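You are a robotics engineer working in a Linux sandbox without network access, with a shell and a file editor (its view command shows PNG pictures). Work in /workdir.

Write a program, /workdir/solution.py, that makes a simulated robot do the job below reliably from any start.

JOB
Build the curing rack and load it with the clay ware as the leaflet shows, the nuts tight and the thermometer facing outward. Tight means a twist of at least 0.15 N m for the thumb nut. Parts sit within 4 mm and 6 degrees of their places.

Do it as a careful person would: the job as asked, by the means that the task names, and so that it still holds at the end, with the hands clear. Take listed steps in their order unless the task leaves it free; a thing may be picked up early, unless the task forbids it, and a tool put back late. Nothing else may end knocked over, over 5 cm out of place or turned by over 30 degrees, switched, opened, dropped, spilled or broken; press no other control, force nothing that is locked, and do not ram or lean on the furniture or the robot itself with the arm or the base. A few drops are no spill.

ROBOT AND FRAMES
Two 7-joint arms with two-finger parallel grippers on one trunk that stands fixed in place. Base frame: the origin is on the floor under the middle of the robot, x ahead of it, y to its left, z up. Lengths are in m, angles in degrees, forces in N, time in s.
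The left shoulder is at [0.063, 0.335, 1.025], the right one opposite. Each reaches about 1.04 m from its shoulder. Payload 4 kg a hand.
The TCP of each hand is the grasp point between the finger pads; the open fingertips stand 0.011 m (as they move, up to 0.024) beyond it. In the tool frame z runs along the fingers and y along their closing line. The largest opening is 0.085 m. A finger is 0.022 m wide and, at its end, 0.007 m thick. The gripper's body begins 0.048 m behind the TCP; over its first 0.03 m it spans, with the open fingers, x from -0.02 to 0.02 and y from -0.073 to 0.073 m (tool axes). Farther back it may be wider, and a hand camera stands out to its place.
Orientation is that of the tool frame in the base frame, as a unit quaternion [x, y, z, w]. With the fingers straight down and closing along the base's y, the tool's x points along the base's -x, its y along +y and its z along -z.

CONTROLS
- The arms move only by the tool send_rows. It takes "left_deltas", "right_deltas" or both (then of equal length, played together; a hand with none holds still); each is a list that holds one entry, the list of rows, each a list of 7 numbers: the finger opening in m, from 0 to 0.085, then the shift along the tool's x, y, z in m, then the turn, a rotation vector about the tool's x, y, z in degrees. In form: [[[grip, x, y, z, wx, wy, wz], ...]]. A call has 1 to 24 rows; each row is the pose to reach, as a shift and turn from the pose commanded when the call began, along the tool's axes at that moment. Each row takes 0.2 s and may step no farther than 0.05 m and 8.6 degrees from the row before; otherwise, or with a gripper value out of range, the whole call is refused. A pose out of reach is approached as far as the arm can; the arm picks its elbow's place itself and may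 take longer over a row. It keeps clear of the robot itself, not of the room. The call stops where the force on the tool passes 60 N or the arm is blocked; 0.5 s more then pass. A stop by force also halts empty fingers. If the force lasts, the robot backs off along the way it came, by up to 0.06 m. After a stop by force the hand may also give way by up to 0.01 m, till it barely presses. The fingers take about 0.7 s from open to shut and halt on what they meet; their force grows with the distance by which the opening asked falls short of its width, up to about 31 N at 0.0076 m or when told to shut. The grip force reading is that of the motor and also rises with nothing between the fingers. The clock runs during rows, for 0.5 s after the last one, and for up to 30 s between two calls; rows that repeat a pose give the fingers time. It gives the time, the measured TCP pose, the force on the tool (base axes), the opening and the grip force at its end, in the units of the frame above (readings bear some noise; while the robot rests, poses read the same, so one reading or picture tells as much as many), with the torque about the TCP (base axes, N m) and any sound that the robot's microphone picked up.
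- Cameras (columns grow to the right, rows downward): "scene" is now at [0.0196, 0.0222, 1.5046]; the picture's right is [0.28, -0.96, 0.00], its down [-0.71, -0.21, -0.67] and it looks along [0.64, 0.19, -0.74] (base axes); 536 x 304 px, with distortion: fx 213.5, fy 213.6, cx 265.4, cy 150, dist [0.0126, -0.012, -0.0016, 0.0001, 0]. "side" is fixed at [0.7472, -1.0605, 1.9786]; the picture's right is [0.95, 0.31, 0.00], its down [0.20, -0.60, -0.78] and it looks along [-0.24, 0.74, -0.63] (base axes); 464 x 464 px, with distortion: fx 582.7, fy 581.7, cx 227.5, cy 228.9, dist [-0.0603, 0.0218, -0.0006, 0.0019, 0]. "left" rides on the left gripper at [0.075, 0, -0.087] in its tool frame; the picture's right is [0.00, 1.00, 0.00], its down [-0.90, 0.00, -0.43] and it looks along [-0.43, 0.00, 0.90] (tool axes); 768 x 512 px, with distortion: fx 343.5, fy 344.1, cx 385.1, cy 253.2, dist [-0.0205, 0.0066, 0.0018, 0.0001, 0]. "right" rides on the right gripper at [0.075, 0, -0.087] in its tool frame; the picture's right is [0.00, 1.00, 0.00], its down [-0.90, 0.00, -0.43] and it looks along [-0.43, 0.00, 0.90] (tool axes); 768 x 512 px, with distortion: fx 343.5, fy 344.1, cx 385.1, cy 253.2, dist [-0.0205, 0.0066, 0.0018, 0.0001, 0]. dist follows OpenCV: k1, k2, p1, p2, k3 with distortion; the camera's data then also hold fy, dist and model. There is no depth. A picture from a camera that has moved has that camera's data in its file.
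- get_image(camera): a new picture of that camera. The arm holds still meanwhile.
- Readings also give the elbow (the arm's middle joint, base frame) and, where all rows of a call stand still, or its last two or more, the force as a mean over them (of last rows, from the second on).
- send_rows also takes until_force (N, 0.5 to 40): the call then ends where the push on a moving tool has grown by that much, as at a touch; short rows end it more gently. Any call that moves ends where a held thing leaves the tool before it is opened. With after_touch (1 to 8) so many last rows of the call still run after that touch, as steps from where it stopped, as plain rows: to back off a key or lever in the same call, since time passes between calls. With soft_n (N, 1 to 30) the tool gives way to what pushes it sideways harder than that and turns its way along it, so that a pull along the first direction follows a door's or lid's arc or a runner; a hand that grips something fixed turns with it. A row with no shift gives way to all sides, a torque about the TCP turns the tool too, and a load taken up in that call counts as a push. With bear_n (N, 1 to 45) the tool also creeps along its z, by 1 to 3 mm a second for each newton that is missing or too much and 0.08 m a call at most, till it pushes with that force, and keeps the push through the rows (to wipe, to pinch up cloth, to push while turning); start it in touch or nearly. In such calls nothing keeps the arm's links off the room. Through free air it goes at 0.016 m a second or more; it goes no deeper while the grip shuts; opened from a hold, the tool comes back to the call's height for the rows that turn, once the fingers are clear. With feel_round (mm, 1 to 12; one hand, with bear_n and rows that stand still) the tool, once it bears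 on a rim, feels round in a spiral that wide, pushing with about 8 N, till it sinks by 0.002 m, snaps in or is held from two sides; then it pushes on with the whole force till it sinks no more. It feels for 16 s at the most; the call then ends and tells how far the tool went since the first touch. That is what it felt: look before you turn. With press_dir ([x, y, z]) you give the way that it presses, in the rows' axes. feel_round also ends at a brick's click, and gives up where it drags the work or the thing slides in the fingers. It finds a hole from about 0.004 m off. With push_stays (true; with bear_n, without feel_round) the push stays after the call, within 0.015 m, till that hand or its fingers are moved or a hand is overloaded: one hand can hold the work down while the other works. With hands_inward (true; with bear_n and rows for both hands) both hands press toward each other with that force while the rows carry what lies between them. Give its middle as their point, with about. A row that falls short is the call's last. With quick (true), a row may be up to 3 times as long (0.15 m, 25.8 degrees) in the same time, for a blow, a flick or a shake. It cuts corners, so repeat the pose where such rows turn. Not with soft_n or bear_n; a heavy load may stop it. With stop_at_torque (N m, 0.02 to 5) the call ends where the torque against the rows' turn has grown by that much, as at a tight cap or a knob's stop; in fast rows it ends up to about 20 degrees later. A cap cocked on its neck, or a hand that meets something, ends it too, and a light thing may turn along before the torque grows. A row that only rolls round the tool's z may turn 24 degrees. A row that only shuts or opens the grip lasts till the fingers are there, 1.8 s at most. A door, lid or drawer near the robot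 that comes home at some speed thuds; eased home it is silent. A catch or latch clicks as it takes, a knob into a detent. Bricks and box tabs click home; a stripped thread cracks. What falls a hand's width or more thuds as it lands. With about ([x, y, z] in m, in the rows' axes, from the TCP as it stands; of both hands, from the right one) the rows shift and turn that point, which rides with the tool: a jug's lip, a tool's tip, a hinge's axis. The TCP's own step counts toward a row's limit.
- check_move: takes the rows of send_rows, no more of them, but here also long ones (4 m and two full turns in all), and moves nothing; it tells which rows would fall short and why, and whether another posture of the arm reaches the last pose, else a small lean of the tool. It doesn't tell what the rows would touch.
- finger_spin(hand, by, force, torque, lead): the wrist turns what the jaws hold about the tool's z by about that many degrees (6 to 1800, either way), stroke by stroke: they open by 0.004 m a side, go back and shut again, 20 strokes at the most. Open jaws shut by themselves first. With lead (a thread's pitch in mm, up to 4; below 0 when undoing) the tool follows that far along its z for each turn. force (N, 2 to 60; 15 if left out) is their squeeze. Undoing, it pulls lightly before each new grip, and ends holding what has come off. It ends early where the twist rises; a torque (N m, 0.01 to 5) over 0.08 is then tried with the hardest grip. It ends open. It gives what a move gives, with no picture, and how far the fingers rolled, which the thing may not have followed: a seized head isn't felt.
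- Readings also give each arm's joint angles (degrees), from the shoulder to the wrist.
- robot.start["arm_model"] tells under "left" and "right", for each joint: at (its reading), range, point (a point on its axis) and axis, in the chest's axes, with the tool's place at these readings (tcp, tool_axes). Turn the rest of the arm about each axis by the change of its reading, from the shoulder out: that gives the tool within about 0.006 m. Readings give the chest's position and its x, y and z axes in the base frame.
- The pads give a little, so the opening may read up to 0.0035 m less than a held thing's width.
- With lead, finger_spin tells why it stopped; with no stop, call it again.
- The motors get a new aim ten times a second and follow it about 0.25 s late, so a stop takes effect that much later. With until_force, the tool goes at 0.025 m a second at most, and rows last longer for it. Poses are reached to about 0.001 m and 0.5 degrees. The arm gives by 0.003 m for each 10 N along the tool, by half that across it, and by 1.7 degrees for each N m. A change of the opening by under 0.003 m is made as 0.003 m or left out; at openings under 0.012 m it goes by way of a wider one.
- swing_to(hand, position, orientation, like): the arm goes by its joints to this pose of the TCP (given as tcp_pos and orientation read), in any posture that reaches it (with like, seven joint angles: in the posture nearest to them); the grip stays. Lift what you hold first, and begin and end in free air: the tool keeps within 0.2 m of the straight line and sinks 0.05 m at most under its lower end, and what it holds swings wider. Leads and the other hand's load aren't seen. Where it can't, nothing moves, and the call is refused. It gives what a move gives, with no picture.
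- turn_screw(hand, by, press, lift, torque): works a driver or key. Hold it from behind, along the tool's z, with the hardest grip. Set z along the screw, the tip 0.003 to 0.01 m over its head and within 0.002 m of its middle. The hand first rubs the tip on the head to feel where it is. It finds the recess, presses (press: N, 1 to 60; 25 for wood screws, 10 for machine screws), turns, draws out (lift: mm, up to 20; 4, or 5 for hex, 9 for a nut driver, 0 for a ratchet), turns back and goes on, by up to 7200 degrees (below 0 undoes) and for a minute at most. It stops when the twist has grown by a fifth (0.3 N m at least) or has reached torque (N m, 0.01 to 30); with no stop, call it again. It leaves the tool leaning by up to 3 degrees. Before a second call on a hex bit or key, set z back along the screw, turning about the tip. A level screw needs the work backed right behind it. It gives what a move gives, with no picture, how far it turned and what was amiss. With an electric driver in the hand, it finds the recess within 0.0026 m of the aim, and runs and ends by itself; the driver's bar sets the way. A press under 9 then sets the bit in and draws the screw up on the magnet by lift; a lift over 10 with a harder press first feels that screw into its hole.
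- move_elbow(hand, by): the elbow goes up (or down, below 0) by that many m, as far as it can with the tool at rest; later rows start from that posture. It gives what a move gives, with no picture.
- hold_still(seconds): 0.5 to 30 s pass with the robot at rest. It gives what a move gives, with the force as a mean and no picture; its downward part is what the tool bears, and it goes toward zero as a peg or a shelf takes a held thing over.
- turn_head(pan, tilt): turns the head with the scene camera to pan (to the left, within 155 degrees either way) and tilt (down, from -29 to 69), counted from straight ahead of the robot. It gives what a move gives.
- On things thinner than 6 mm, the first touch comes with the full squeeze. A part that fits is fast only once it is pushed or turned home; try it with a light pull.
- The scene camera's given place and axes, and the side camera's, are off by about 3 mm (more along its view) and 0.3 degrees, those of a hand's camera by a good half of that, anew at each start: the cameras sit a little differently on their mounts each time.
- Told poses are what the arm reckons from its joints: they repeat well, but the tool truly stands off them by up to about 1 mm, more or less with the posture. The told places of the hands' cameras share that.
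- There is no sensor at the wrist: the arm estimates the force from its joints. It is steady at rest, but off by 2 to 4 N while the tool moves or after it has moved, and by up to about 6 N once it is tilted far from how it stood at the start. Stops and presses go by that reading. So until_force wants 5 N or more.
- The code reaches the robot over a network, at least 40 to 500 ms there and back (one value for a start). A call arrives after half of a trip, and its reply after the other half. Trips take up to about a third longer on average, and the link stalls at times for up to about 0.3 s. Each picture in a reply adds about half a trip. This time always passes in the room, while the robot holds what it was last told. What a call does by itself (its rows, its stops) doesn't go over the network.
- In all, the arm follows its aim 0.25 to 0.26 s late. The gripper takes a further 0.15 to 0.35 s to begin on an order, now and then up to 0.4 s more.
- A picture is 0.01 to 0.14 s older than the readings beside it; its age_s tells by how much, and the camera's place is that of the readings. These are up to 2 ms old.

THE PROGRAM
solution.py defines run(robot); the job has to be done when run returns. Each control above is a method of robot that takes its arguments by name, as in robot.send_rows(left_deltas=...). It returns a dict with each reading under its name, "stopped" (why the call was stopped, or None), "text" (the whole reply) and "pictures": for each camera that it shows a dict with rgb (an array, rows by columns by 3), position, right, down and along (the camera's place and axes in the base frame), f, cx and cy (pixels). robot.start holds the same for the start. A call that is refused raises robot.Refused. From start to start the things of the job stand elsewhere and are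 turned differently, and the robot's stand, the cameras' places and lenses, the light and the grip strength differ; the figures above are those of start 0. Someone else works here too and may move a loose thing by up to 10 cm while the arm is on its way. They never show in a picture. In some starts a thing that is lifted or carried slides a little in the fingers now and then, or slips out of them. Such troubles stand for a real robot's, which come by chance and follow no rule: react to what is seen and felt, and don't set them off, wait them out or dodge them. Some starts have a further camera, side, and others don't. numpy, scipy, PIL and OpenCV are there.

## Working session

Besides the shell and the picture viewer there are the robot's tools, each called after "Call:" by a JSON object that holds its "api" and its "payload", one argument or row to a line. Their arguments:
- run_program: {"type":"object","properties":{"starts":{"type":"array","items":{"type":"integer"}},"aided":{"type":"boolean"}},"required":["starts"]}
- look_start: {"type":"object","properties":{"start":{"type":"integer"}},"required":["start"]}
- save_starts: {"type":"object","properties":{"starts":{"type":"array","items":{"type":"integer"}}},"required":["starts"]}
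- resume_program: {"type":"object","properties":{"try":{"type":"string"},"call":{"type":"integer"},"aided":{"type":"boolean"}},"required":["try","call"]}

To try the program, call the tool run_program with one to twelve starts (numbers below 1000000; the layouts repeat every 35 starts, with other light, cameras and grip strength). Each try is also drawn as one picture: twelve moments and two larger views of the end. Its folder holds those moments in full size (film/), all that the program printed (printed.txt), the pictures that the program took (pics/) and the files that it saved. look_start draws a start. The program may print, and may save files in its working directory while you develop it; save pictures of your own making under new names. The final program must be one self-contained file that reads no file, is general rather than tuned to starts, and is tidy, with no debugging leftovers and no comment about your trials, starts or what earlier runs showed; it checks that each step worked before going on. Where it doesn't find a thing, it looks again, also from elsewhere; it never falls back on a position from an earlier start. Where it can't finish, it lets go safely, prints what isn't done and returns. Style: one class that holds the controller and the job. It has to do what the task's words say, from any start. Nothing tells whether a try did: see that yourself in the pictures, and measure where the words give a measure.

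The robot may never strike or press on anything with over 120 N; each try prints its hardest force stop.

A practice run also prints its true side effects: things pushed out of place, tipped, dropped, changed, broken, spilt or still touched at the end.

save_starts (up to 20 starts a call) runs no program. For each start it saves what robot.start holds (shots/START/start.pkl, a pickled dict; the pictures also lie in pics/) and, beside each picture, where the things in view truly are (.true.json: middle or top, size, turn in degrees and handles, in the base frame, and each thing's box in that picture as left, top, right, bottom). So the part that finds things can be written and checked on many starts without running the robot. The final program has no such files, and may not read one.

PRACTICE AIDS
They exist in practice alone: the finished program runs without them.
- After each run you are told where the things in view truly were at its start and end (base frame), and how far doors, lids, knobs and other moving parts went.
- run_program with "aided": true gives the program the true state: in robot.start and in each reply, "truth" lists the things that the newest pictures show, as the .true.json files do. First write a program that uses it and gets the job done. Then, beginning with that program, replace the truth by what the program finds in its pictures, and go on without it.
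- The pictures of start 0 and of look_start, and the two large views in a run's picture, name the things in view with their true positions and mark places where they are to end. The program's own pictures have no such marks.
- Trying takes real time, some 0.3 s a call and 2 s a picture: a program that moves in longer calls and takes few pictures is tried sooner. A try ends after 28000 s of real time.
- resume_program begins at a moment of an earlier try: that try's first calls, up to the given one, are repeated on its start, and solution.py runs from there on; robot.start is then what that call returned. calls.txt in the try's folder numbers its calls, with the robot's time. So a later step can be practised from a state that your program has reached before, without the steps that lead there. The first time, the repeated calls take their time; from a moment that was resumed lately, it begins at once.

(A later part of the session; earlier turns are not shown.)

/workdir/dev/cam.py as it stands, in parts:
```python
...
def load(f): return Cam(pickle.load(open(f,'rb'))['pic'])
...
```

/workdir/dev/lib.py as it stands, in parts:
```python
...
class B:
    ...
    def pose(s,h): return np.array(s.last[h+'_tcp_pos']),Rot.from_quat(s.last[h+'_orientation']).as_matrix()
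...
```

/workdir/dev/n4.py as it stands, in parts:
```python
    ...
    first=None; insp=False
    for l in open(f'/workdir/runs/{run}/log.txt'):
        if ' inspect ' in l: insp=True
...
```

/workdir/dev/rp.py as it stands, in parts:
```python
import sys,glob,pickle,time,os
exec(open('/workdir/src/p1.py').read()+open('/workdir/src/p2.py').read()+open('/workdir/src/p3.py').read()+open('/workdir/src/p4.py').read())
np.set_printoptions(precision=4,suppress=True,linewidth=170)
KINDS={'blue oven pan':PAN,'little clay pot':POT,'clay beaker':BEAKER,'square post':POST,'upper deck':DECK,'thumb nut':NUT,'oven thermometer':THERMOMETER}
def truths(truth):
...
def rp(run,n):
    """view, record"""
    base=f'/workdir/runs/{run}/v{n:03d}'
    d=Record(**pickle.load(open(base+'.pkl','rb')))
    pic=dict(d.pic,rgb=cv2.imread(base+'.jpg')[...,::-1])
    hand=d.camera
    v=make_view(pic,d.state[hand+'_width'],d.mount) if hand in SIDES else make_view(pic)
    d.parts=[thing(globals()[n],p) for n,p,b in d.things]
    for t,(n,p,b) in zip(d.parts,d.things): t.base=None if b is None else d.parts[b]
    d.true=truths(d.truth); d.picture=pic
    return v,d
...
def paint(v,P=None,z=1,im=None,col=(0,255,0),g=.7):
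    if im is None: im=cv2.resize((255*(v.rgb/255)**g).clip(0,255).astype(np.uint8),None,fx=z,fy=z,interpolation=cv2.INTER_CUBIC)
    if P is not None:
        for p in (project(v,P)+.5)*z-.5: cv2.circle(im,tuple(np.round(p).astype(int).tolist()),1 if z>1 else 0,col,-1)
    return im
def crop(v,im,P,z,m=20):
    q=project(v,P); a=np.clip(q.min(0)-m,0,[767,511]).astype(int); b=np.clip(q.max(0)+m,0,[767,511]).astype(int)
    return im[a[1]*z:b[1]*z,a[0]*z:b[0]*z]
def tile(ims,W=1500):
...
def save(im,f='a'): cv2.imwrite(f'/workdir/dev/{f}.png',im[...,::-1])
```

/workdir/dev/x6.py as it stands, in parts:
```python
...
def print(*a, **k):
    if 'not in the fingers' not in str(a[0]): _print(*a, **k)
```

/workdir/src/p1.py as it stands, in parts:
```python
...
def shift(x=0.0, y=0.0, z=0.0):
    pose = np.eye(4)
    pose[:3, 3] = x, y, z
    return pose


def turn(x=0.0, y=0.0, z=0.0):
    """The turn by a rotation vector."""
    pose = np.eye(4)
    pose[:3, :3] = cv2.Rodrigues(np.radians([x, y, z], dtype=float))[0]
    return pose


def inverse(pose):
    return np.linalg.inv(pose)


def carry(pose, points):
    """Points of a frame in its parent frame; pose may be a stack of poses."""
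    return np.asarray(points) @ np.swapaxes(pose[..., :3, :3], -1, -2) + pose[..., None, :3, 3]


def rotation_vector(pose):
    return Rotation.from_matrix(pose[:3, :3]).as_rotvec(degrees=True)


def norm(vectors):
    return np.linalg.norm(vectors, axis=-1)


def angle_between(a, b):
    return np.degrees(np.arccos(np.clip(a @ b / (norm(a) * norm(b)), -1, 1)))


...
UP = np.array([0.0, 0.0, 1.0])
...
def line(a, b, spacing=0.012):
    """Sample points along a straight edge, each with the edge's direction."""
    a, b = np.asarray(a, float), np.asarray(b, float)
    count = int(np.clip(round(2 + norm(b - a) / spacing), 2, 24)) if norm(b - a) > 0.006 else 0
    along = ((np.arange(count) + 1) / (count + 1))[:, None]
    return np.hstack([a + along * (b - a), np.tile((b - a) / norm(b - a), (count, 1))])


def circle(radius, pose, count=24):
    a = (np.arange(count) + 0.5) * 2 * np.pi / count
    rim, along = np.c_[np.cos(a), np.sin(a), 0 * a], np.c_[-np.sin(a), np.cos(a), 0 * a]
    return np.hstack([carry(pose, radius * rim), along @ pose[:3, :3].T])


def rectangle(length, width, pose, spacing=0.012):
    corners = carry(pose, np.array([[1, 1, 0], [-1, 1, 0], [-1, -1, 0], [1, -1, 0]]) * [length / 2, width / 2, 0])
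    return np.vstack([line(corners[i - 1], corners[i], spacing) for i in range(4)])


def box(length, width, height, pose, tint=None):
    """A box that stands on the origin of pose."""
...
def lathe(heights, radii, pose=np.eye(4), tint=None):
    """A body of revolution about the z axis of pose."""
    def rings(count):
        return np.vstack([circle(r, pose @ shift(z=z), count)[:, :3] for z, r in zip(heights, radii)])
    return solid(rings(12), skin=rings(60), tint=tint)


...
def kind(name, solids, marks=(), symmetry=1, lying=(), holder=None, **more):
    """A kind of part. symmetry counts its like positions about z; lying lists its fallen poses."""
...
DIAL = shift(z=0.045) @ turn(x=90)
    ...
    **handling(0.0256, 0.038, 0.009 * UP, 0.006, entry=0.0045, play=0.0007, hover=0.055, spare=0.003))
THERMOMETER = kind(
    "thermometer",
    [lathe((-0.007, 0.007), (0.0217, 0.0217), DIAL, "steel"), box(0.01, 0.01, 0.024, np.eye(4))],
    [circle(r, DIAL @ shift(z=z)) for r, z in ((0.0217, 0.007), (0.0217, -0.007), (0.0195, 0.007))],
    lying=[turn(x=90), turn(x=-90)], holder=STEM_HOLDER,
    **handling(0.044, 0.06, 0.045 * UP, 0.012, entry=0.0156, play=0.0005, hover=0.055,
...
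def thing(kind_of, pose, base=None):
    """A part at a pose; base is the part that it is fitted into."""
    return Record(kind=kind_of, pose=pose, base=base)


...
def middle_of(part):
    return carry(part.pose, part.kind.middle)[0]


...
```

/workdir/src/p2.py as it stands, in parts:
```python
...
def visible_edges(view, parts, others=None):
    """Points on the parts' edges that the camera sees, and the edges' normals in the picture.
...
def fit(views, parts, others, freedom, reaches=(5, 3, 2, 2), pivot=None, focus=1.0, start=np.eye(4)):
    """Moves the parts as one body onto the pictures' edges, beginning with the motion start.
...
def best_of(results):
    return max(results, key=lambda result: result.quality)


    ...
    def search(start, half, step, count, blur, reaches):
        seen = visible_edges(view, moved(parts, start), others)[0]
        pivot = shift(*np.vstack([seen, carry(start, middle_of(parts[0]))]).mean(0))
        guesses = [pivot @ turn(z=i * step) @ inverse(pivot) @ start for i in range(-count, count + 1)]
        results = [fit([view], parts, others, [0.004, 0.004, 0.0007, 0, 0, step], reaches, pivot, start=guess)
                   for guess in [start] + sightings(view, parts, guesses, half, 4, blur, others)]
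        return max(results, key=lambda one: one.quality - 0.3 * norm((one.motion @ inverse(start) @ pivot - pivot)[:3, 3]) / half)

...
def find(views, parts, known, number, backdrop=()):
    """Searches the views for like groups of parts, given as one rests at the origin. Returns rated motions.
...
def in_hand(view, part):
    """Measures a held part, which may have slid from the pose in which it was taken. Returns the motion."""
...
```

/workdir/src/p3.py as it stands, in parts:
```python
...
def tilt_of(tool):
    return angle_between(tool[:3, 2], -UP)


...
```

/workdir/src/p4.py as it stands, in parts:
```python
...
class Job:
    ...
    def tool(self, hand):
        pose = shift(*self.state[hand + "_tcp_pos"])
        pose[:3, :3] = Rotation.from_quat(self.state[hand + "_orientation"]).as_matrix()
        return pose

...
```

```bash
cd /workdir; grep -h -B1 -A1 "feel_round" runs/019_*/log.txt | cut -c1-260 | head -50; grep -n -B8 -A8 "feel_round" src_v2/p4.py | head -60
```

```text
  110.6 c48     order send_rows {'until_force': 6.0} -> stopped in row 2 (left hand): the force on the tool changed by as much as was asked; the commanded pose now lies on the row's line, as far along as the tool got  z0.9514 F[0.0, 0.8, 1.5] Tz0.12 w0.0706
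  128.0 c49     order send_rows {'bear_n': 10, 'feel_round': 3} -> None  z0.9504 F[0.2, 4.5, 7.0] Tz-0.1 w0.0706
  128.0 c49    release
--
  164.2 c66     order send_rows {'until_force': 6.0} -> stopped in row 1 (right hand): the force on the tool changed by as much as was asked; the commanded pose now lies on the row's line, as far along as the tool got  z0.9556 F[-2.1, 1.3, -0.4] Tz-0.18 w0.072
  174.0 c67     order send_rows {'bear_n': 10, 'feel_round': 3} -> stopped in row 3 (right hand): it sank and bears again, or is held from two sides; the commanded pose is now the measured one  z0.9504 F[-0.3, 0.2, -0.7] Tz-0.28 w0.0722
  174.0 c67    release
--
  283.7 c131    order send_rows {'until_force': 6.0} -> stopped in row 1 (left hand): the force on the tool changed by as much as was asked; the commanded pose now lies on the row's line, as far along as the tool got  z1.0169 F[0.6, -0.5, 0.3] Tz0.06 w0.014
  289.1 c132    order send_rows {'bear_n': 10, 'feel_round': 3} -> stopped in row 3 (left hand): it sank and bears again, or is held from two sides; the commanded pose is now the measured one  z0.993 F[1.5, -1.3, 1.6] Tz0.15 w0.014
  289.1 c132   release
--
   67.3 c28     order send_rows {'until_force': 6.0} -> stopped in row 1 (right hand): the force on the tool changed by as much as was asked; the commanded pose now lies on the row's line, as far along as the tool got  z0.9557 F[-0.8, -0.9, -3.5] Tz-0.04 w0.07
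   84.7 c29     order send_rows {'bear_n': 10, 'feel_round': 3} -> None  z0.9487 F[-4.2, -0.3, 5.8] Tz-0.07 w0.0723
   84.7 c29    release
--
  142.5 c75     order send_rows {'until_force': 6.0} -> stopped in row 2 (left hand): the force on the tool changed by as much as was asked; the commanded pose now lies on the row's line, as far along as the tool got  z0.9518 F[-0.7, 0.8, 0.1] Tz-0.01 w0.0701
  159.7 c76     order send_rows {'bear_n': 10, 'feel_round': 3} -> None  z0.9498 F[-8.7, 0.4, 7.4] Tz-0.01 w0.0701
  159.7 c76    release
--
  291.1 c174    order send_rows {'until_force': 6.0} -> stopped in row 1 (left hand): the force on the tool changed by as much as was asked; the commanded pose now lies on the row's line, as far along as the tool got  z1.012 F[-0.9, -0.3, -0.4] Tz0.23 w0.0141
  295.7 c175    order send_rows {'bear_n': 10, 'feel_round': 3} -> stopped in row 3 (left hand): it sank and bears again, or is held from two sides; the commanded pose is now the measured one  z0.989 F[0.2, 0.0, -0.2] Tz0.32 w0.0141
  295.7 c175   release
--
  333.8 c204    order send_rows {'until_force': 6.0} -> stopped in row 1 (right hand): the force on the tool changed by as much as was asked; the commanded pose now lies on the row's line, as far along as the tool got  z1.0152 F[-1.2, -0.4, -1.5] Tz0.05 w0.014
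  343.7 c205    order send_rows {'bear_n': 10, 'feel_round': 3} -> stopped in row 3 (right hand): it sank and bears again, or is held from two sides; the commanded pose is now the measured one  z0.9907 F[-1.2, -2.2, -0.3] Tz0.02 w0.0141
  343.7 c205   release
--
  369.4 c232    order send_rows {'until_force': 6.0} -> stopped in row 1 (right hand): the force on the tool changed by as much as was asked; the commanded pose now lies on the row's line, as far along as the tool got  z1.0125 F[-2.1, -1.3, -1.7] Tz0.09 w0.014
  386.6 c233    order send_rows {'bear_n': 10, 'feel_round': 3} -> None  z1.0123 F[0.4, -2.9, 5.7] Tz0.0 w0.0141
  388.8 c236    measure_seat v84 True pan(0.5486,0.0062,0.9278 y117.8 t0.0) err[-1.4,3.2,-1.2 y-0.2 T0] q1.83
--
  392.6 c240    order send_rows {'until_force': 6.0} -> stopped in row 1 (right hand): the force on the tool changed by as much as was asked; the commanded pose now lies on the row's line, as far along as the tool got  z1.0118 F[-0.2, -0.1, -0.4] Tz0.09 w0.014
  409.8 c241    order send_rows {'bear_n': 10, 'feel_round': 3} -> None  z1.0088 F[1.6, 4.8, 3.9] Tz-0.24 w0.0141
  412.1 c244    measure_seat v86 True pan(0.5478,0.0063,0.9277 y117.8 t0.0) err[-1.2,3.3,-1.3 y-0.2 T0] q1.88
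--
  422.1 c257    order send_rows {'until_force': 6.0} -> stopped in row 1 (right hand): the force on the tool changed by as much as was asked; the commanded pose now lies on the row's line, as far along as the tool got  z1.0104 F[-3.6, -1.4, -2.3] Tz0.18 w0.014
  439.3 c258    order send_rows {'bear_n': 10, 'feel_round': 3} -> None  z1.01 F[-5.1, -5.6, 6.0] Tz0.01 w0.0141
  440.5 c259   !! insert RuntimeError("the post doesn't go into its seat")
--
  502.7 c311    order send_rows {'until_force': 6.0} -> stopped in row 1 (right hand): the force on the tool changed by as much as was asked; the commanded pose now lies on the row's line, as far along as the tool got  z1.0144 F[-1.6, -3.3, -1.4] Tz0.18 w0.014
  508.5 c312    order send_rows {'bear_n': 10, 'feel_round': 3} -> stopped in row 3 (right hand): it sank and bears again, or is held from two sides; the commanded pose is now the measured one  z1.0073 F[-1.0, -0.3, -2.5] Tz-0.14 w0.0141
  510.7 c315    measure_seat v109 True pan(0.5516,0.0071,0.9280 y121.0 t0.0) err[-1.4,3.1,-1.0 y0.0 T0] q1.65
--
  521.1 c328    order send_rows {'until_force': 6.0} -> stopped in row 1 (right hand): the force on the tool changed by as much as was asked; the commanded pose now lies on the row's line, as far along as the tool got  z1.0115 F[-1.2, 0.1, -2.4] Tz-0.05 w0.014
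  532.3 c329    order send_rows {'bear_n': 10, 'feel_round': 3} -> stopped in row 3 (right hand): it sank and bears again, or is held from two sides; the commanded pose is now the measured one  z0.998 F[0.7, 1.6, -3.5] Tz-0.1 w0.0141
  532.3 c329   release
--
  553.3 c350    order send_rows {'until_force': 6.0} -> stopped in row 1 (right hand): the force on the tool changed by as much as was asked; the commanded pose now lies on the row's line, as far along as the tool got  z1.0148 F[-1.3, -1.2, -0.5] Tz0.02 w0.014
  570.5 c351    order send_rows {'bear_n': 10, 'feel_round': 3} -> None  z1.0144 F[1.0, 2.3, 6.5] Tz0.19 w0.0141
371-        def caught():
372-            self.check_load()
373-            return proud() < max(part.kind.entry / 2, part.kind.entry - 0.006)
374-
375-        for _ in range(3):
376-            self.align(seat, spin)
377-            self.nudge(hand, shift(z=-proud() - 0.004), until_force=TOUCH)
378-            if not caught() and part.kind in (POST, NUT, THERMOMETER):
379:                self.send(hand, [[0] * 7] * 3, bear_n=10, feel_round=3, press_dir=(-self.tool(hand)[2, :3]).tolist())
380-            elif proud() > 0.0025 and part.kind is not DECK:
381-                self.nudge(hand, shift(z=-proud() - 0.004), until_force=TOUCH)
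382-            if caught():
383-                return
384-            self.rise(hand, 0.008)
385-        raise RuntimeError(f"the {part.kind.name} doesn't go into its seat")
386-
387-    def screw_down(self, seat):
```

```bash
cd /workdir; awk '$1>200 && $1<395' runs/034_start0/log.txt | grep -E "pick|lift|measure_load|measure_seat|until_fo=6|fill" | sed 's/the force on the tool changed by as much as was a//' | cut -c1-170 | tail -45
```

```text
  243.7 c135   measure_seat v39 pan(0.4668,0.1923,0.9291 y39.6 t0.0) err[0.8,0.3,0.1 y-0.4 T0] q1.67
  248.4 c136   order until_fo=6.0 ->   z0.9936 F[0.0, 1.3, 2.5] w0.014
  251.9 c139   measure_seat v40 pan(0.4667,0.1921,0.9289 y39.5 t0.0) err[0.7,0.1,-0.1 y-0.5 T0] q1.74
  251.9 c139  fill SEATED post cpu 26
  251.9 c139   pick post(0.5340,0.6167,0.9792 y0.9 t0.0) left
  268.4 c150    lift v43 e[-0.4 -0.  -0.2] w0.014 F30.5 tilt0 left
  271.6 c152   measure_load v44 post(0.5402,0.3127,1.0374 y39.5 t0.9) err[1.2,-0.3,1.4 y0.5 T0] q1.70/1.80 in[ 0.1 -0.  18.7]
  271.6 c152   measure_seat v44 pan(0.4672,0.1922,0.9292 y39.5 t0.0) err[1.2,0.2,0.2 y-0.5 T0] q1.78
  273.3 c154   measure_seat v45 pan(0.4672,0.1926,0.9294 y39.4 t0.0) err[1.2,0.6,0.4 y-0.6 T0] q1.69
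  274.5 c156   measure_seat v46 pan(0.4672,0.1927,0.9293 y39.4 t0.0) err[1.2,0.7,0.3 y-0.6 T0] q1.62
  279.3 c157   order until_fo=6.0 ->   z0.9935 F[-2.2, 1.5, 0.0] w0.014
  282.9 c160   measure_seat v47 pan(0.4670,0.1919,0.9295 y39.6 t0.0) err[1.0,-0.1,0.5 y-0.4 T0] q1.96
  282.9 c160  fill SEATED post cpu 27
  282.9 c160   pick post(0.6042,0.6195,0.9794 y2.5 t0.0) left
  300.9 c173    lift v51 e[-0.5  0.4 -0.4] w0.014 F30.7 tilt10 left
  306.1 c175   measure_load v52 post(0.3949,0.0478,1.0378 y-50.1 t0.3) err[0.9,-0.2,-0.2 y-0.1 T0] q1.19/1.24 in[-1.4 -0.1 17.8]
  306.1 c175   measure_seat v52 pan(0.4670,0.1919,0.9293 y39.6 t0.0) err[1.0,-0.1,0.3 y-0.4 T0] q1.87
  307.7 c177   measure_seat v53 pan(0.4669,0.1920,0.9288 y39.6 t0.0) err[0.9,0.0,-0.2 y-0.4 T0] q1.88
  309.2 c179   measure_seat v54 pan(0.4671,0.1923,0.9290 y39.6 t0.0) err[1.1,0.3,0.0 y-0.4 T0] q1.83
  311.2 c180   order until_fo=6.0 ->   z1.0134 F[0.4, 0.9, 0.4] w0.014
  314.8 c183   order until_fo=6.0 ->   z1.0133 F[0.3, 0.2, 0.1] w0.014
  318.5 c186   order until_fo=6.0 ->   z1.0139 F[0.3, 0.9, -0.7] w0.014
  322.2 c189   order until_fo=6.0 ->   z1.0125 F[1.1, 0.6, -1.5] w0.014
  328.8 c192   order until_fo=6.0 ->   z0.9905 F[0.3, 2.6, 0.4] w0.014
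  332.5 c195   measure_seat v55 pan(0.4669,0.1920,0.9292 y39.6 t0.0) err[0.9,-0.0,0.2 y-0.4 T0] q1.86
  332.5 c195  fill SEATED post cpu 29
  332.5 c195   pick post(0.6744,0.6221,0.9794 y1.9 t0.0) left
  347.0 c204    lift v57 e[-0.8  0.2 -0.5] w0.014 F31.0 tilt20 left
  352.0 c206   measure_load v58 post(0.3377,0.1428,1.0389 y39.6 t0.7) err[0.7,-0.2,-0.1 y0.6 T0] q1.76/1.76 in[-2.4 -0.1 17.6]
  352.0 c206   measure_seat v58 pan(0.4673,0.1919,0.9290 y39.6 t0.0) err[1.3,-0.1,0.0 y-0.4 T0] q2.07
  353.6 c208   measure_seat v59 pan(0.4673,0.1919,0.9293 y39.6 t0.0) err[1.3,-0.1,0.3 y-0.4 T0] q1.98
  354.8 c210   measure_seat v60 pan(0.4674,0.1917,0.9293 y39.5 t0.0) err[1.4,-0.3,0.3 y-0.5 T0] q1.90
  356.1 c212   measure_seat v61 pan(0.4672,0.1918,0.9293 y39.6 t0.0) err[1.2,-0.2,0.3 y-0.4 T0] q1.93
  357.3 c214   measure_seat v62 pan(0.4674,0.1920,0.9291 y39.6 t0.0) err[1.4,0.0,0.1 y-0.4 T0] q1.98
  359.5 c215   order until_fo=6.0 ->   z1.0121 F[-2.1, 2.4, -1.6] w0.014
  363.1 c218   order until_fo=6.0 ->   z1.0131 F[-2.4, 2.9, -1.7] w0.014
  366.8 c221   order until_fo=6.0 ->   z1.012 F[-2.3, 1.1, -1.6] w0.014
  373.1 c224   order until_fo=6.0 ->   z0.9898 F[-0.4, 1.1, 0.8] w0.014
  376.8 c227   measure_seat v63 pan(0.4673,0.1919,0.9292 y39.6 t0.0) err[1.3,-0.1,0.2 y-0.4 T0] q2.03
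  376.8 c227  fill SEATED post cpu 31
  381.1 c229   measure_seat v64 pan(0.4674,0.1920,0.9294 y39.6 t0.0) err[1.4,-0.0,0.4 y-0.4 T0] q1.87
  381.1 c229   measure_seat v64 pan(0.4675,0.1920,0.9295 y39.6 t0.0) err[1.5,0.0,0.5 y-0.4 T0] q1.87
  381.1 c229   measure_seat v64 pan(0.4675,0.1920,0.9294 y39.6 t0.0) err[1.5,-0.0,0.4 y-0.4 T0] q1.87
  384.8 c231   measure_seat v65 pan(0.4671,0.1918,0.9292 y39.5 t0.0) err[1.1,-0.2,0.2 y-0.5 T0] q1.84
  384.8 c231   pick deck(0.5842,0.4942,0.9408 y2.0 t0.0) left
```

```bash
cd /workdir/dev; export OMP_NUM_THREADS=1 OPENBLAS_NUM_THREADS=1; cat > t2.py <<'E'
from rp import *
import re
for run in sorted(os.listdir('/workdir/runs')):
    if not re.match(r'0(28|3\d)_',run) or not os.path.exists(f'/workdir/runs/{run}/log.txt'): continue
    n=0;v=None;zs=[];k=None
    for l in open(f'/workdir/runs/{run}/log.txt'):
        m=re.search(r'measure_load v(\d+) (SLID )?(\w+)',l)
        if m: k=m[3]; n=0; zs=[]; ld=l
        m=re.search(r'measure_seat v(\d+)',l)
        if m and n==0: v=int(m[1])
        if 'until_fo=6.0' in l: n+=1; zs.append(float(re.search(r' z([\d.]+)',l)[1]))
        if ('fill SEATED' in l or 'bear_n' in l or 'on stud' in l) and n and k in('post','nut','thermometer'):
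            d=Record(**pickle.load(open(f'/workdir/runs/{run}/v{v:03d}.pkl','rb')))
            h=d.camera; T=shift(*d.state[h+'_tcp_pos']); T[:3,:3]=Rotation.from_quat(d.state[h+'_orientation']).as_matrix()
            play={'post':.5,'nut':.7,'thermometer':.5}[k]
            off=np.zeros(3) if n==1 else turn(z=60*(n-2))[:3,0]*2*play
            cam=T[:3,0]*[1,1,0]; cam/=norm(cam)
            print(run,k[:4],h[0],f'n{n} tilt{tilt_of(T):.0f}',f'toCam {off@cam:+.1f} side {off@T[:3,1]:+.1f}',' '.join(f'{(z-zs[-1])*1000:.1f}' for z in zs[:-1]),ld[ld.find(' in['):].strip())
            n=0
E
python3 t2.py | sort -k2,2 -s | grep -v "n1 " | cut -c1-150; python3 t2.py | awk '{print $2,$4=="n1"}' | sort | uniq -c
```

```text
028_start14 nut l n2 tilt0 toCam +0.4 side +1.3 4.1 in[ 0.8  0.  19.8]
028_start14 nut r n7 tilt1 toCam -1.4 side +0.3 4.2 4.1 4.1 4.1 4.3 4.1 in[ 0.7  0.1 19.6]
028_start14 nut r n5 tilt1 toCam +0.7 side -1.2 4.2 4.2 4.2 4.0 in[-0.7 -0.  19.3]
028_start20 nut l n2 tilt0 toCam +0.5 side +1.3 3.9 in[ 0.6 -0.  19.8]
028_start20 nut r n3 tilt15 toCam +1.1 side +0.9 4.0 4.1 in[-0.8 -0.1 22. ]
028_start20 nut r n3 tilt0 toCam +0.8 side +1.1 4.0 4.1 in[ 0.  0. 20.]
028_start3 nut l n4 tilt0 toCam +0.9 side -1.1 4.1 4.1 4.3 in[-0.  -0.  19.8]
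028_start3 nut r n3 tilt0 toCam +0.8 side +1.1 4.4 3.9 in[-0.   0.  19.7]
028_start50 nut r n3 tilt1 toCam +0.9 side +1.1 3.8 4.0 in[-0.4 -0.1 19.5]
028_start50 nut r n3 tilt0 toCam +0.8 side +1.2 4.0 4.1 in[-0.1 -0.  20. ]
032_start3 nut l n2 tilt0 toCam +0.5 side +1.3 -10.1 in[-0.7 -0.1 20.1]
032_start3 nut l n4 tilt0 toCam +0.9 side -1.1 4.3 4.1 4.2 in[ 0.3 -0.  19.7]
032_start3 nut r n4 tilt0 toCam +1.4 side -0.1 4.1 4.2 4.1 in[-0.  -0.  20.4]
033_start3 nut l n4 tilt0 toCam +1.0 side -1.0 3.8 3.9 4.0 in[-0.3  0.  19.8]
033_start3 nut l n4 tilt0 toCam +0.8 side -1.2 4.0 3.9 3.9 in[ 0.3 -0.  19.2]
034_start0 nut l n3 tilt0 toCam +1.4 side +0.3 3.9 3.8 in[-0.4  0.  19.4]
034_start0 nut r n3 tilt0 toCam +0.4 side +1.3 4.2 4.0 in[ 0.9  0.  19.2]
034_start14 nut r n6 tilt0 toCam -0.9 side -1.1 4.1 4.1 4.0 4.2 4.2 in[ 0.   0.  19.7]
034_start14 nut r n4 tilt0 toCam +1.4 side -0.0 3.8 4.0 3.8 in[-0.4 -0.  20.1]
028_start0 post l n4 tilt0 toCam +0.2 side -1.0 22.9 24.2 24.0 in[-0.1 -0.  18.5]
028_start0 post l n3 tilt10 toCam -0.4 side -0.9 22.5 24.0 in[-1.  -0.1 19. ]
028_start0 post l n4 tilt20 toCam +0.2 side -1.0 22.5 24.2 22.8 in[-1.6 -0.1 17.6]
028_start2 post l n5 tilt20 toCam -1.0 side -0.0 22.6 22.5 23.3 22.6 in[-2.  -0.1 17.6]
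028_start3 post l n2 tilt0 toCam -0.0 side -1.0 11.4 in[-0.1 -0.1 17.8]
034_start0 post l n5 tilt10 toCam -0.6 side +0.8 22.9 22.8 23.4 22.0 in[-1.4 -0.1 17.8]
034_start0 post l n4 tilt19 toCam +0.2 side -1.0 22.3 23.3 22.2 in[-2.4 -0.1 17.6]
028_start20 ther r n5 tilt21 toCam -0.9 side -0.5 15.0 16.3 16.0 14.6 in[-5.1  0.1 21.6]
028_start3 ther r n5 tilt21 toCam -1.0 side +0.0 15.1 15.8 14.9 14.4 in[-5.2  0.2 21.6]
034_start14 ther r n6 tilt20 toCam -0.4 side +0.9 14.8 16.1 16.1 16.3 16.0 in[-4.7 -0.1 22. ]
     19 nut 0
     13 nut 1
      7 post 0
     25 post 1
      3 ther 0
      2 ther 1
```

```bash
cd /workdir/dev; export OMP_NUM_THREADS=1 OPENBLAS_NUM_THREADS=1; cat > t3.py <<'E'
from rp import *
ims=[]
for run,n in (('034_start0',164),('034_start0',166),('034_start0',206),('034_start0',208),('034_start0',209),('028_start50',193),('028_start50',198),('034_start0',277)):
    v,d=rp(run,n)
    th=[p for p in d.parts if p.kind is THERMOMETER][0]
    r=fit([v],[th],[],[.003,.003,.003,1,1,2],(5,3,2,2,1.5)); th.pose=r.motion@th.pose
    im=paint(v,visible_edges(v,[th],[])[0],4)
    ims.append(crop(v,im,carry(th.pose,th.kind.points),4,8))
    t=[p for p in d.true if p.kind is THERMOMETER][0]
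    print(run,n,((middle_of(th)-t.t['centre'])*1000).round(1),round(norm(v.eye-middle_of(th)),3),r.quality)
save(tile(ims,1900))
E
python3 t3.py
```

```text
034_start0 164 [ 1.  -0.7 -1.5] 0.208 1.4151092973866857
034_start0 166 [-0.8 -1.4 -2.1] 0.134 1.3723962284845959
034_start0 206 [ 1.3 -2.9 -2.3] 0.208 1.3629941874528442
034_start0 208 [ 1.2 -0.4 -1.8] 0.134 1.5942067657858197
034_start0 209 [-1.2  0.8 -3. ] 0.137 1.5153670214055999
028_start50 193 [-0.  -0.6 -3.7] 0.134 1.7199701216945147
028_start50 198 [ 0.4 -0.7 -2. ] 0.187 1.5351817096982683
034_start0 277 [ 0.  -0.7 -1. ] 0.181 1.928516032332081
```

View /workdir/dev/a.png

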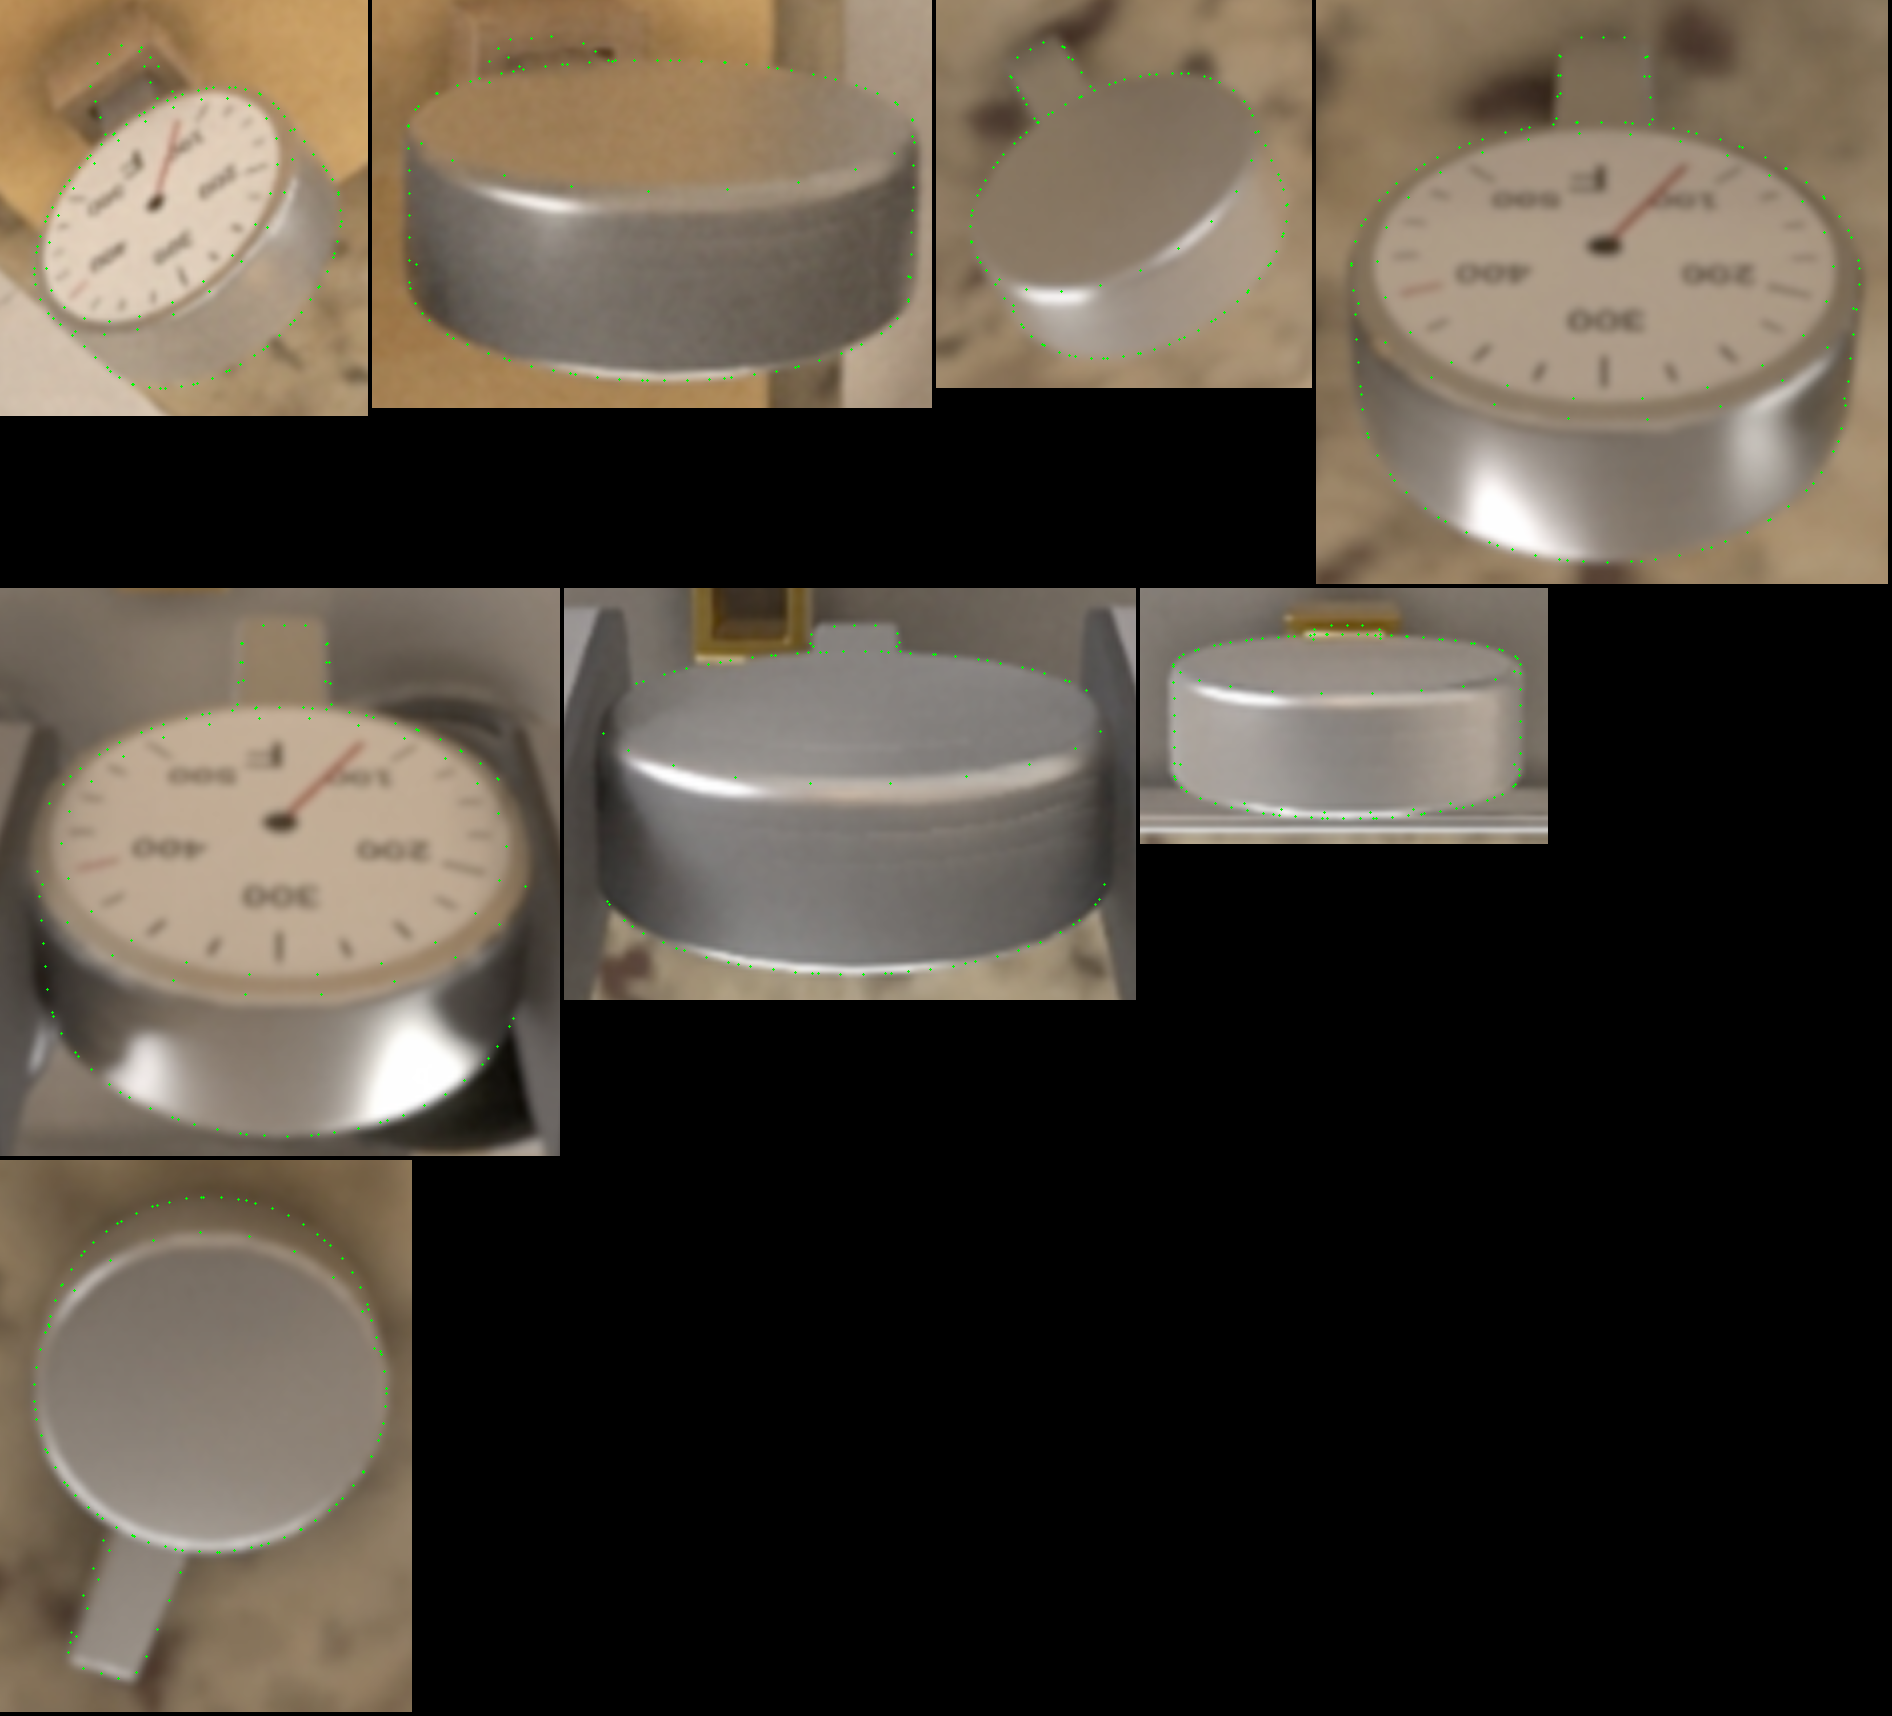

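```bash
cd /workdir/dev; export OMP_NUM_THREADS=1 OPENBLAS_NUM_THREADS=1; cat > t4.py <<'E'
from rp import *
import re
cases=[]
for run in ['028_start14','028_start20','028_start3','028_start50','034_start14','034_start0','020_start5']:
    L=[int(m[1]) for l in open(f'/workdir/runs/{run}/log.txt') for m in [re.search(r'(?:examine|measure_load) v(\d+)(?:x\d)? thermometer',l)] if m]
    if run=='034_start0': L=[164,165,186,187,188,206,207,208,209,214,230,274,275,277,278]
    for n in L:
        try: v,d=rp(run,n)
        except Exception as e: continue
        th=[p for p in d.parts if p.kind is THERMOMETER][0]; t=[p for p in d.true if p.kind is THERMOMETER]
        if t: cases.append((run,n,v,th.pose,np.array(t[0].t['centre']),[p for p in d.parts if p.kind is not THERMOMETER and norm(p.pose[:3,3]-th.pose[:3,3])<.12]))
def model(R,c,marks,H=.045,half=.007):
    D=shift(z=H)@turn(x=90)
    return kind('t',[lathe((-half,-half+c,half-c,half),(R-c,R,R,R-c),D,'steel'),box(.01,.01,.024,np.eye(4))],[circle(r,D@shift(z=z)) for r,z in marks]+[rectangle(.01,.01,np.eye(4),.002)])
def test(name,K):
    E=[];Q=[]
    for run,n,v,P,c,O in cases:
        th=thing(K,P); r=fit([v],[th],O,[.003,.003,.003,.7,.7,2],(5,3,2,2,1.5)); th.pose=r.motion@P
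        m=carry(th.pose,[0,0,.0335])[0]; s=m-v.eye; E.append((m-c)@s/norm(s)*1000); Q.append(r.quality)
    print(name,f'depth err mean {np.mean(E):.2f} sd {np.std(E):.2f} q {np.mean(Q):.3f} min {np.min(Q):.2f}',flush=True); return np.array(E)
print(len(cases))
test('old',THERMOMETER)
for R in(.0218,.022):
  for c in(.0008,.0012,.0016):
    for mk,marks in (('a',[(R-c,.007),(R-c,-.007),(.0195,.007)]),('b',[(R-c/2,.007-c/2),(R-c/2,c/2-.007),(.0195,.007)]),('c',[(R-c,-.007),(.0198,.007)])):
        test(f'{R} {c} {mk}',model(R,c,marks))
E
python3 t4.py
```

```text
45
old depth err mean 2.36 sd 2.15 q 1.580 min 1.22
0.0218 0.0008 a depth err mean 0.41 sd 1.18 q 1.627 min 1.27
0.0218 0.0008 b depth err mean 0.10 sd 1.22 q 1.650 min 1.25
0.0218 0.0008 c depth err mean 0.33 sd 1.41 q 1.641 min 1.24
0.0218 0.0012 a depth err mean -0.44 sd 0.98 q 1.612 min 1.20
0.0218 0.0012 b depth err mean -0.81 sd 1.00 q 1.649 min 1.27
0.0218 0.0012 c depth err mean -0.41 sd 1.24 q 1.630 min 1.23
0.0218 0.0016 a depth err mean -1.28 sd 1.19 q 1.612 min 1.17
0.0218 0.0016 b depth err mean -1.70 sd 0.91 q 1.625 min 1.24
0.0218 0.0016 c depth err mean -1.24 sd 1.27 q 1.608 min 1.23
0.022 0.0008 a depth err mean 1.31 sd 1.47 q 1.627 min 1.21
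0.022 0.0008 b depth err mean 1.06 sd 1.45 q 1.642 min 1.23
0.022 0.0008 c depth err mean 1.24 sd 1.51 q 1.637 min 1.22
0.022 0.0012 a depth err mean 0.44 sd 1.18 q 1.623 min 1.23
0.022 0.0012 b depth err mean 0.09 sd 1.13 q 1.652 min 1.26
0.022 0.0012 c depth err mean 0.44 sd 1.36 q 1.638 min 1.26
0.022 0.0016 a depth err mean -0.38 sd 1.25 q 1.617 min 1.20
0.022 0.0016 b depth err mean -0.89 sd 1.02 q 1.638 min 1.27
0.022 0.0016 c depth err mean -0.35 sd 1.36 q 1.624 min 1.21
```

```bash
cd /workdir; cp -r src src_v6; python3 - <<'E'
import re
p=open('src/p1.py').read()
old=p[p.index('THERMOMETER = kind('):p.index('    lying=[turn(x=90), turn(x=-90)]')]
new='''STEM = kind(
    "stem", [box(0.01, 0.01, 0.024, np.eye(4))],
    [rectangle(0.01, 0.01, np.eye(4), 0.001)] + [line((x, y, 0), (x, y, 0.024), 0.002) for x in (-.005, .005) for y in (-.005, .005)])
THERMOMETER = kind(
    "thermometer",
    [lathe((-.007, -.0058, .0058, .007), (.0208, .022, .022, .0208), DIAL, "steel")] + STEM.solids,
    [circle(r, DIAL @ shift(z=z)) for r, z in ((0.0214, 0.0064), (0.0214, -0.0064), (0.0195, 0.007))]
    + [rectangle(0.01, 0.01, np.eye(4), 0.002)],
'''
p=p.replace(old,new)
open('src/p1.py','w').write(p)
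E
cd dev; export OMP_NUM_THREADS=1 OPENBLAS_NUM_THREADS=1; cat > t5.py <<'E'
from rp import *
import re
def stem_fit(view,part):
    stem=thing(STEM,part.pose); dial=thing(kind('d',part.kind.solids[:1]),part.pose); pivot=part.pose@DIAL
    R=[fit([view],[stem],[dial],[0,0,0,1.5,0,2],(3,2,2),pivot,start=pivot@turn(z=a)@inverse(pivot)) for a in range(-9,10,3)]
    return R
ims=[]
for run in ['034_start0','028_start14','028_start20','028_start3','028_start50','034_start14','020_start5']:
    L=[int(m[1]) for l in open(f'/workdir/runs/{run}/log.txt') for m in [re.search(r'measure_load v(\d+) (SLID )?thermometer',l)] if m]
    if run=='034_start0': L=[167,170,185,190,194,205,209,214,225,230,248,253,257,271,280]
    for n in L:
        v,d=rp(run,n)
        i,hand,grip,first,origin=d.load; th=thing(THERMOMETER,v.tool@inverse(first)); th.pose=in_hand(v,th)@th.pose
        t=[p for p in d.true if p.kind is THERMOMETER][0]
        R=stem_fit(v,th); b=best_of(R); P=b.motion@th.pose
        rv=lambda r:rotation_vector(inverse(th.pose)@r.motion@th.pose)
        print(run,n,'T',t.t['tilt'],f'dz{(middle_of(th)[2]-t.t["centre"][2])*1000:.1f} tilt {angle_between(th.pose[:3,2],UP):.1f}->{angle_between(P[:3,2],UP):.1f}',rv(b).round(1),f'q{b.quality:.2f}',' '.join(f'{rv(r)[1]:.0f}:{r.quality:.2f}' for r in R))
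        im=paint(v,visible_edges(v,[thing(THERMOMETER,P)],[])[0],4)
        ims.append(crop(v,im,carry(P,STEM.points[STEM.points[:,2]<.01]),4,22))
save(tile(ims,1900))
E
python3 t5.py
```

```text
034_start0 167 T 4 dz-1.9 tilt 0.3->3.2 [0.1 3.4 0. ] q1.13 7:0.52 7:0.51 4:1.13 3:1.13 -4:0.35 -6:0.34 -9:0.34
034_start0 170 T 4 dz-1.7 tilt 0.9->3.9 [-0.   3.8 -0. ] q1.22 9:0.50 7:0.65 4:1.22 3:0.79 -2:0.38 -5:0.28 -11:0.26
034_start0 185 T 5 dz-1.8 tilt 0.8->4.9 [-0.2  4.9 -0. ] q0.96 8:0.63 5:0.96 5:0.96 -0:0.63 -3:0.73 -7:0.57 -8:0.57
034_start0 190 T 5 dz-0.8 tilt 2.9->5.3 [ 0.1 -2.5 -0. ] q1.33 9:0.04 7:0.05 3:0.13 -1:1.13 -3:1.33 -4:0.46 -10:0.14
034_start0 194 T 4 dz-1.0 tilt 0.8->4.9 [ 0.4 -5.  -0. ] q1.41 9:0.15 6:0.05 3:0.11 1:0.14 -3:1.06 -5:1.41 -9:0.31
034_start0 205 T 4 dz-1.4 tilt 1.0->4.2 [ 0.5 -4.5 -0. ] q0.91 10:0.15 8:0.10 3:0.39 0:0.15 -4:0.91 -4:0.91 -9:0.08
034_start0 209 T 0 dz-0.5 tilt 0.2->0.3 [ 0.1 -0.2 -0. ] q1.37 9:-0.00 6:0.08 0:1.32 -0:1.37 -1:1.32 -5:0.21 -9:0.22
034_start0 214 T 1 dz-0.6 tilt 0.9->1.0 [ 0.  -0.4 -0. ] q1.25 9:0.03 6:0.05 0:1.16 -0:1.24 -0:1.25 -6:0.20 -8:0.13
034_start0 225 T 1 dz-1.2 tilt 1.2->1.3 [ 0.1 -0.3 -0. ] q0.96 9:0.05 5:0.32 0:0.72 -0:0.95 -0:0.96 -7:0.07 -7:0.09
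034_start0 230 T 1 dz-0.5 tilt 0.8->0.9 [ 0.1 -0.1  0. ] q1.29 9:-0.00 7:0.02 -0:1.29 -0:1.20 -1:1.19 -6:0.22 -9:0.18
034_start0 248 T 1 dz-1.6 tilt 0.5->0.7 [-0.1 -0.4  0. ] q1.02 9:0.01 4:0.45 4:0.45 -0:1.01 -0:1.02 -8:-0.01 -8:0.27
034_start0 253 T 8 dz-0.8 tilt 2.3->8.0 [1.3 7.2 0.1] q1.19 7:1.18 7:1.19 3:0.32 1:0.21 -4:0.05 -6:0.05 -9:0.14
034_start0 257 T 7 dz-1.3 tilt 1.4->7.1 [1.4 7.3 0.1] q1.18 7:1.18 7:1.18 3:0.26 1:0.10 -3:-0.03 -7:0.05 -10:0.21
034_start0 271 T 8 dz-2.0 tilt 2.3->7.2 [-0.3  6.7 -0. ] q0.86 9:0.83 7:0.86 6:0.51 0:0.10 -3:0.06 -7:0.13 -10:0.27
034_start0 280 T 89 dz-0.6 tilt 89.9->89.6 [-0.3 -0.3 -0. ] q1.14 10:0.16 5:0.53 3:0.82 -0:1.14 -1:0.78 -6:0.32 -11:0.39
028_start14 194 T 0 dz-1.1 tilt 0.4->0.4 [-0.1  0.1 -0. ] q1.45 9:0.10 4:0.48 4:0.46 0:1.45 -2:0.79 -5:0.46 -10:0.29
028_start20 185 T 1 dz-0.2 tilt 0.5->0.6 [-0.  -0.1  0. ] q1.46 8:0.10 4:0.54 4:0.55 -0:1.46 -3:0.50 -6:0.32 -9:0.12
028_start3 207 T 1 dz-0.8 tilt 0.9->0.9 [0.  0.1 0. ] q1.36 10:0.09 4:0.62 4:0.62 0:1.36 -0:1.36 -6:0.46 -10:0.12
028_start50 193 T 0 dz-0.8 tilt 0.2->0.3 [-0.   0.1  0. ] q1.47 9:-0.05 3:0.77 3:0.88 0:1.47 -1:1.09 -5:0.34 -9:0.17
034_start14 157 T 0 dz-1.4 tilt 0.4->0.6 [-0.1  0.3  0. ] q1.48 9:-0.12 5:0.25 1:1.35 0:1.48 -2:0.63 -5:0.32 -9:0.09Traceback (most recent call last):
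  File "/workdir/dev/t5.py", line 13, in <module>
    i,hand,grip,first,origin=d.load; th=thing(THERMOMETER,v.tool@inverse(first)); th.pose=in_hand(v,th)@th.pose
    ^^^^^^^^^^^^^^^^^^^^^^^^
ValueError: not enough values to unpack (expected 5, got 4)
```

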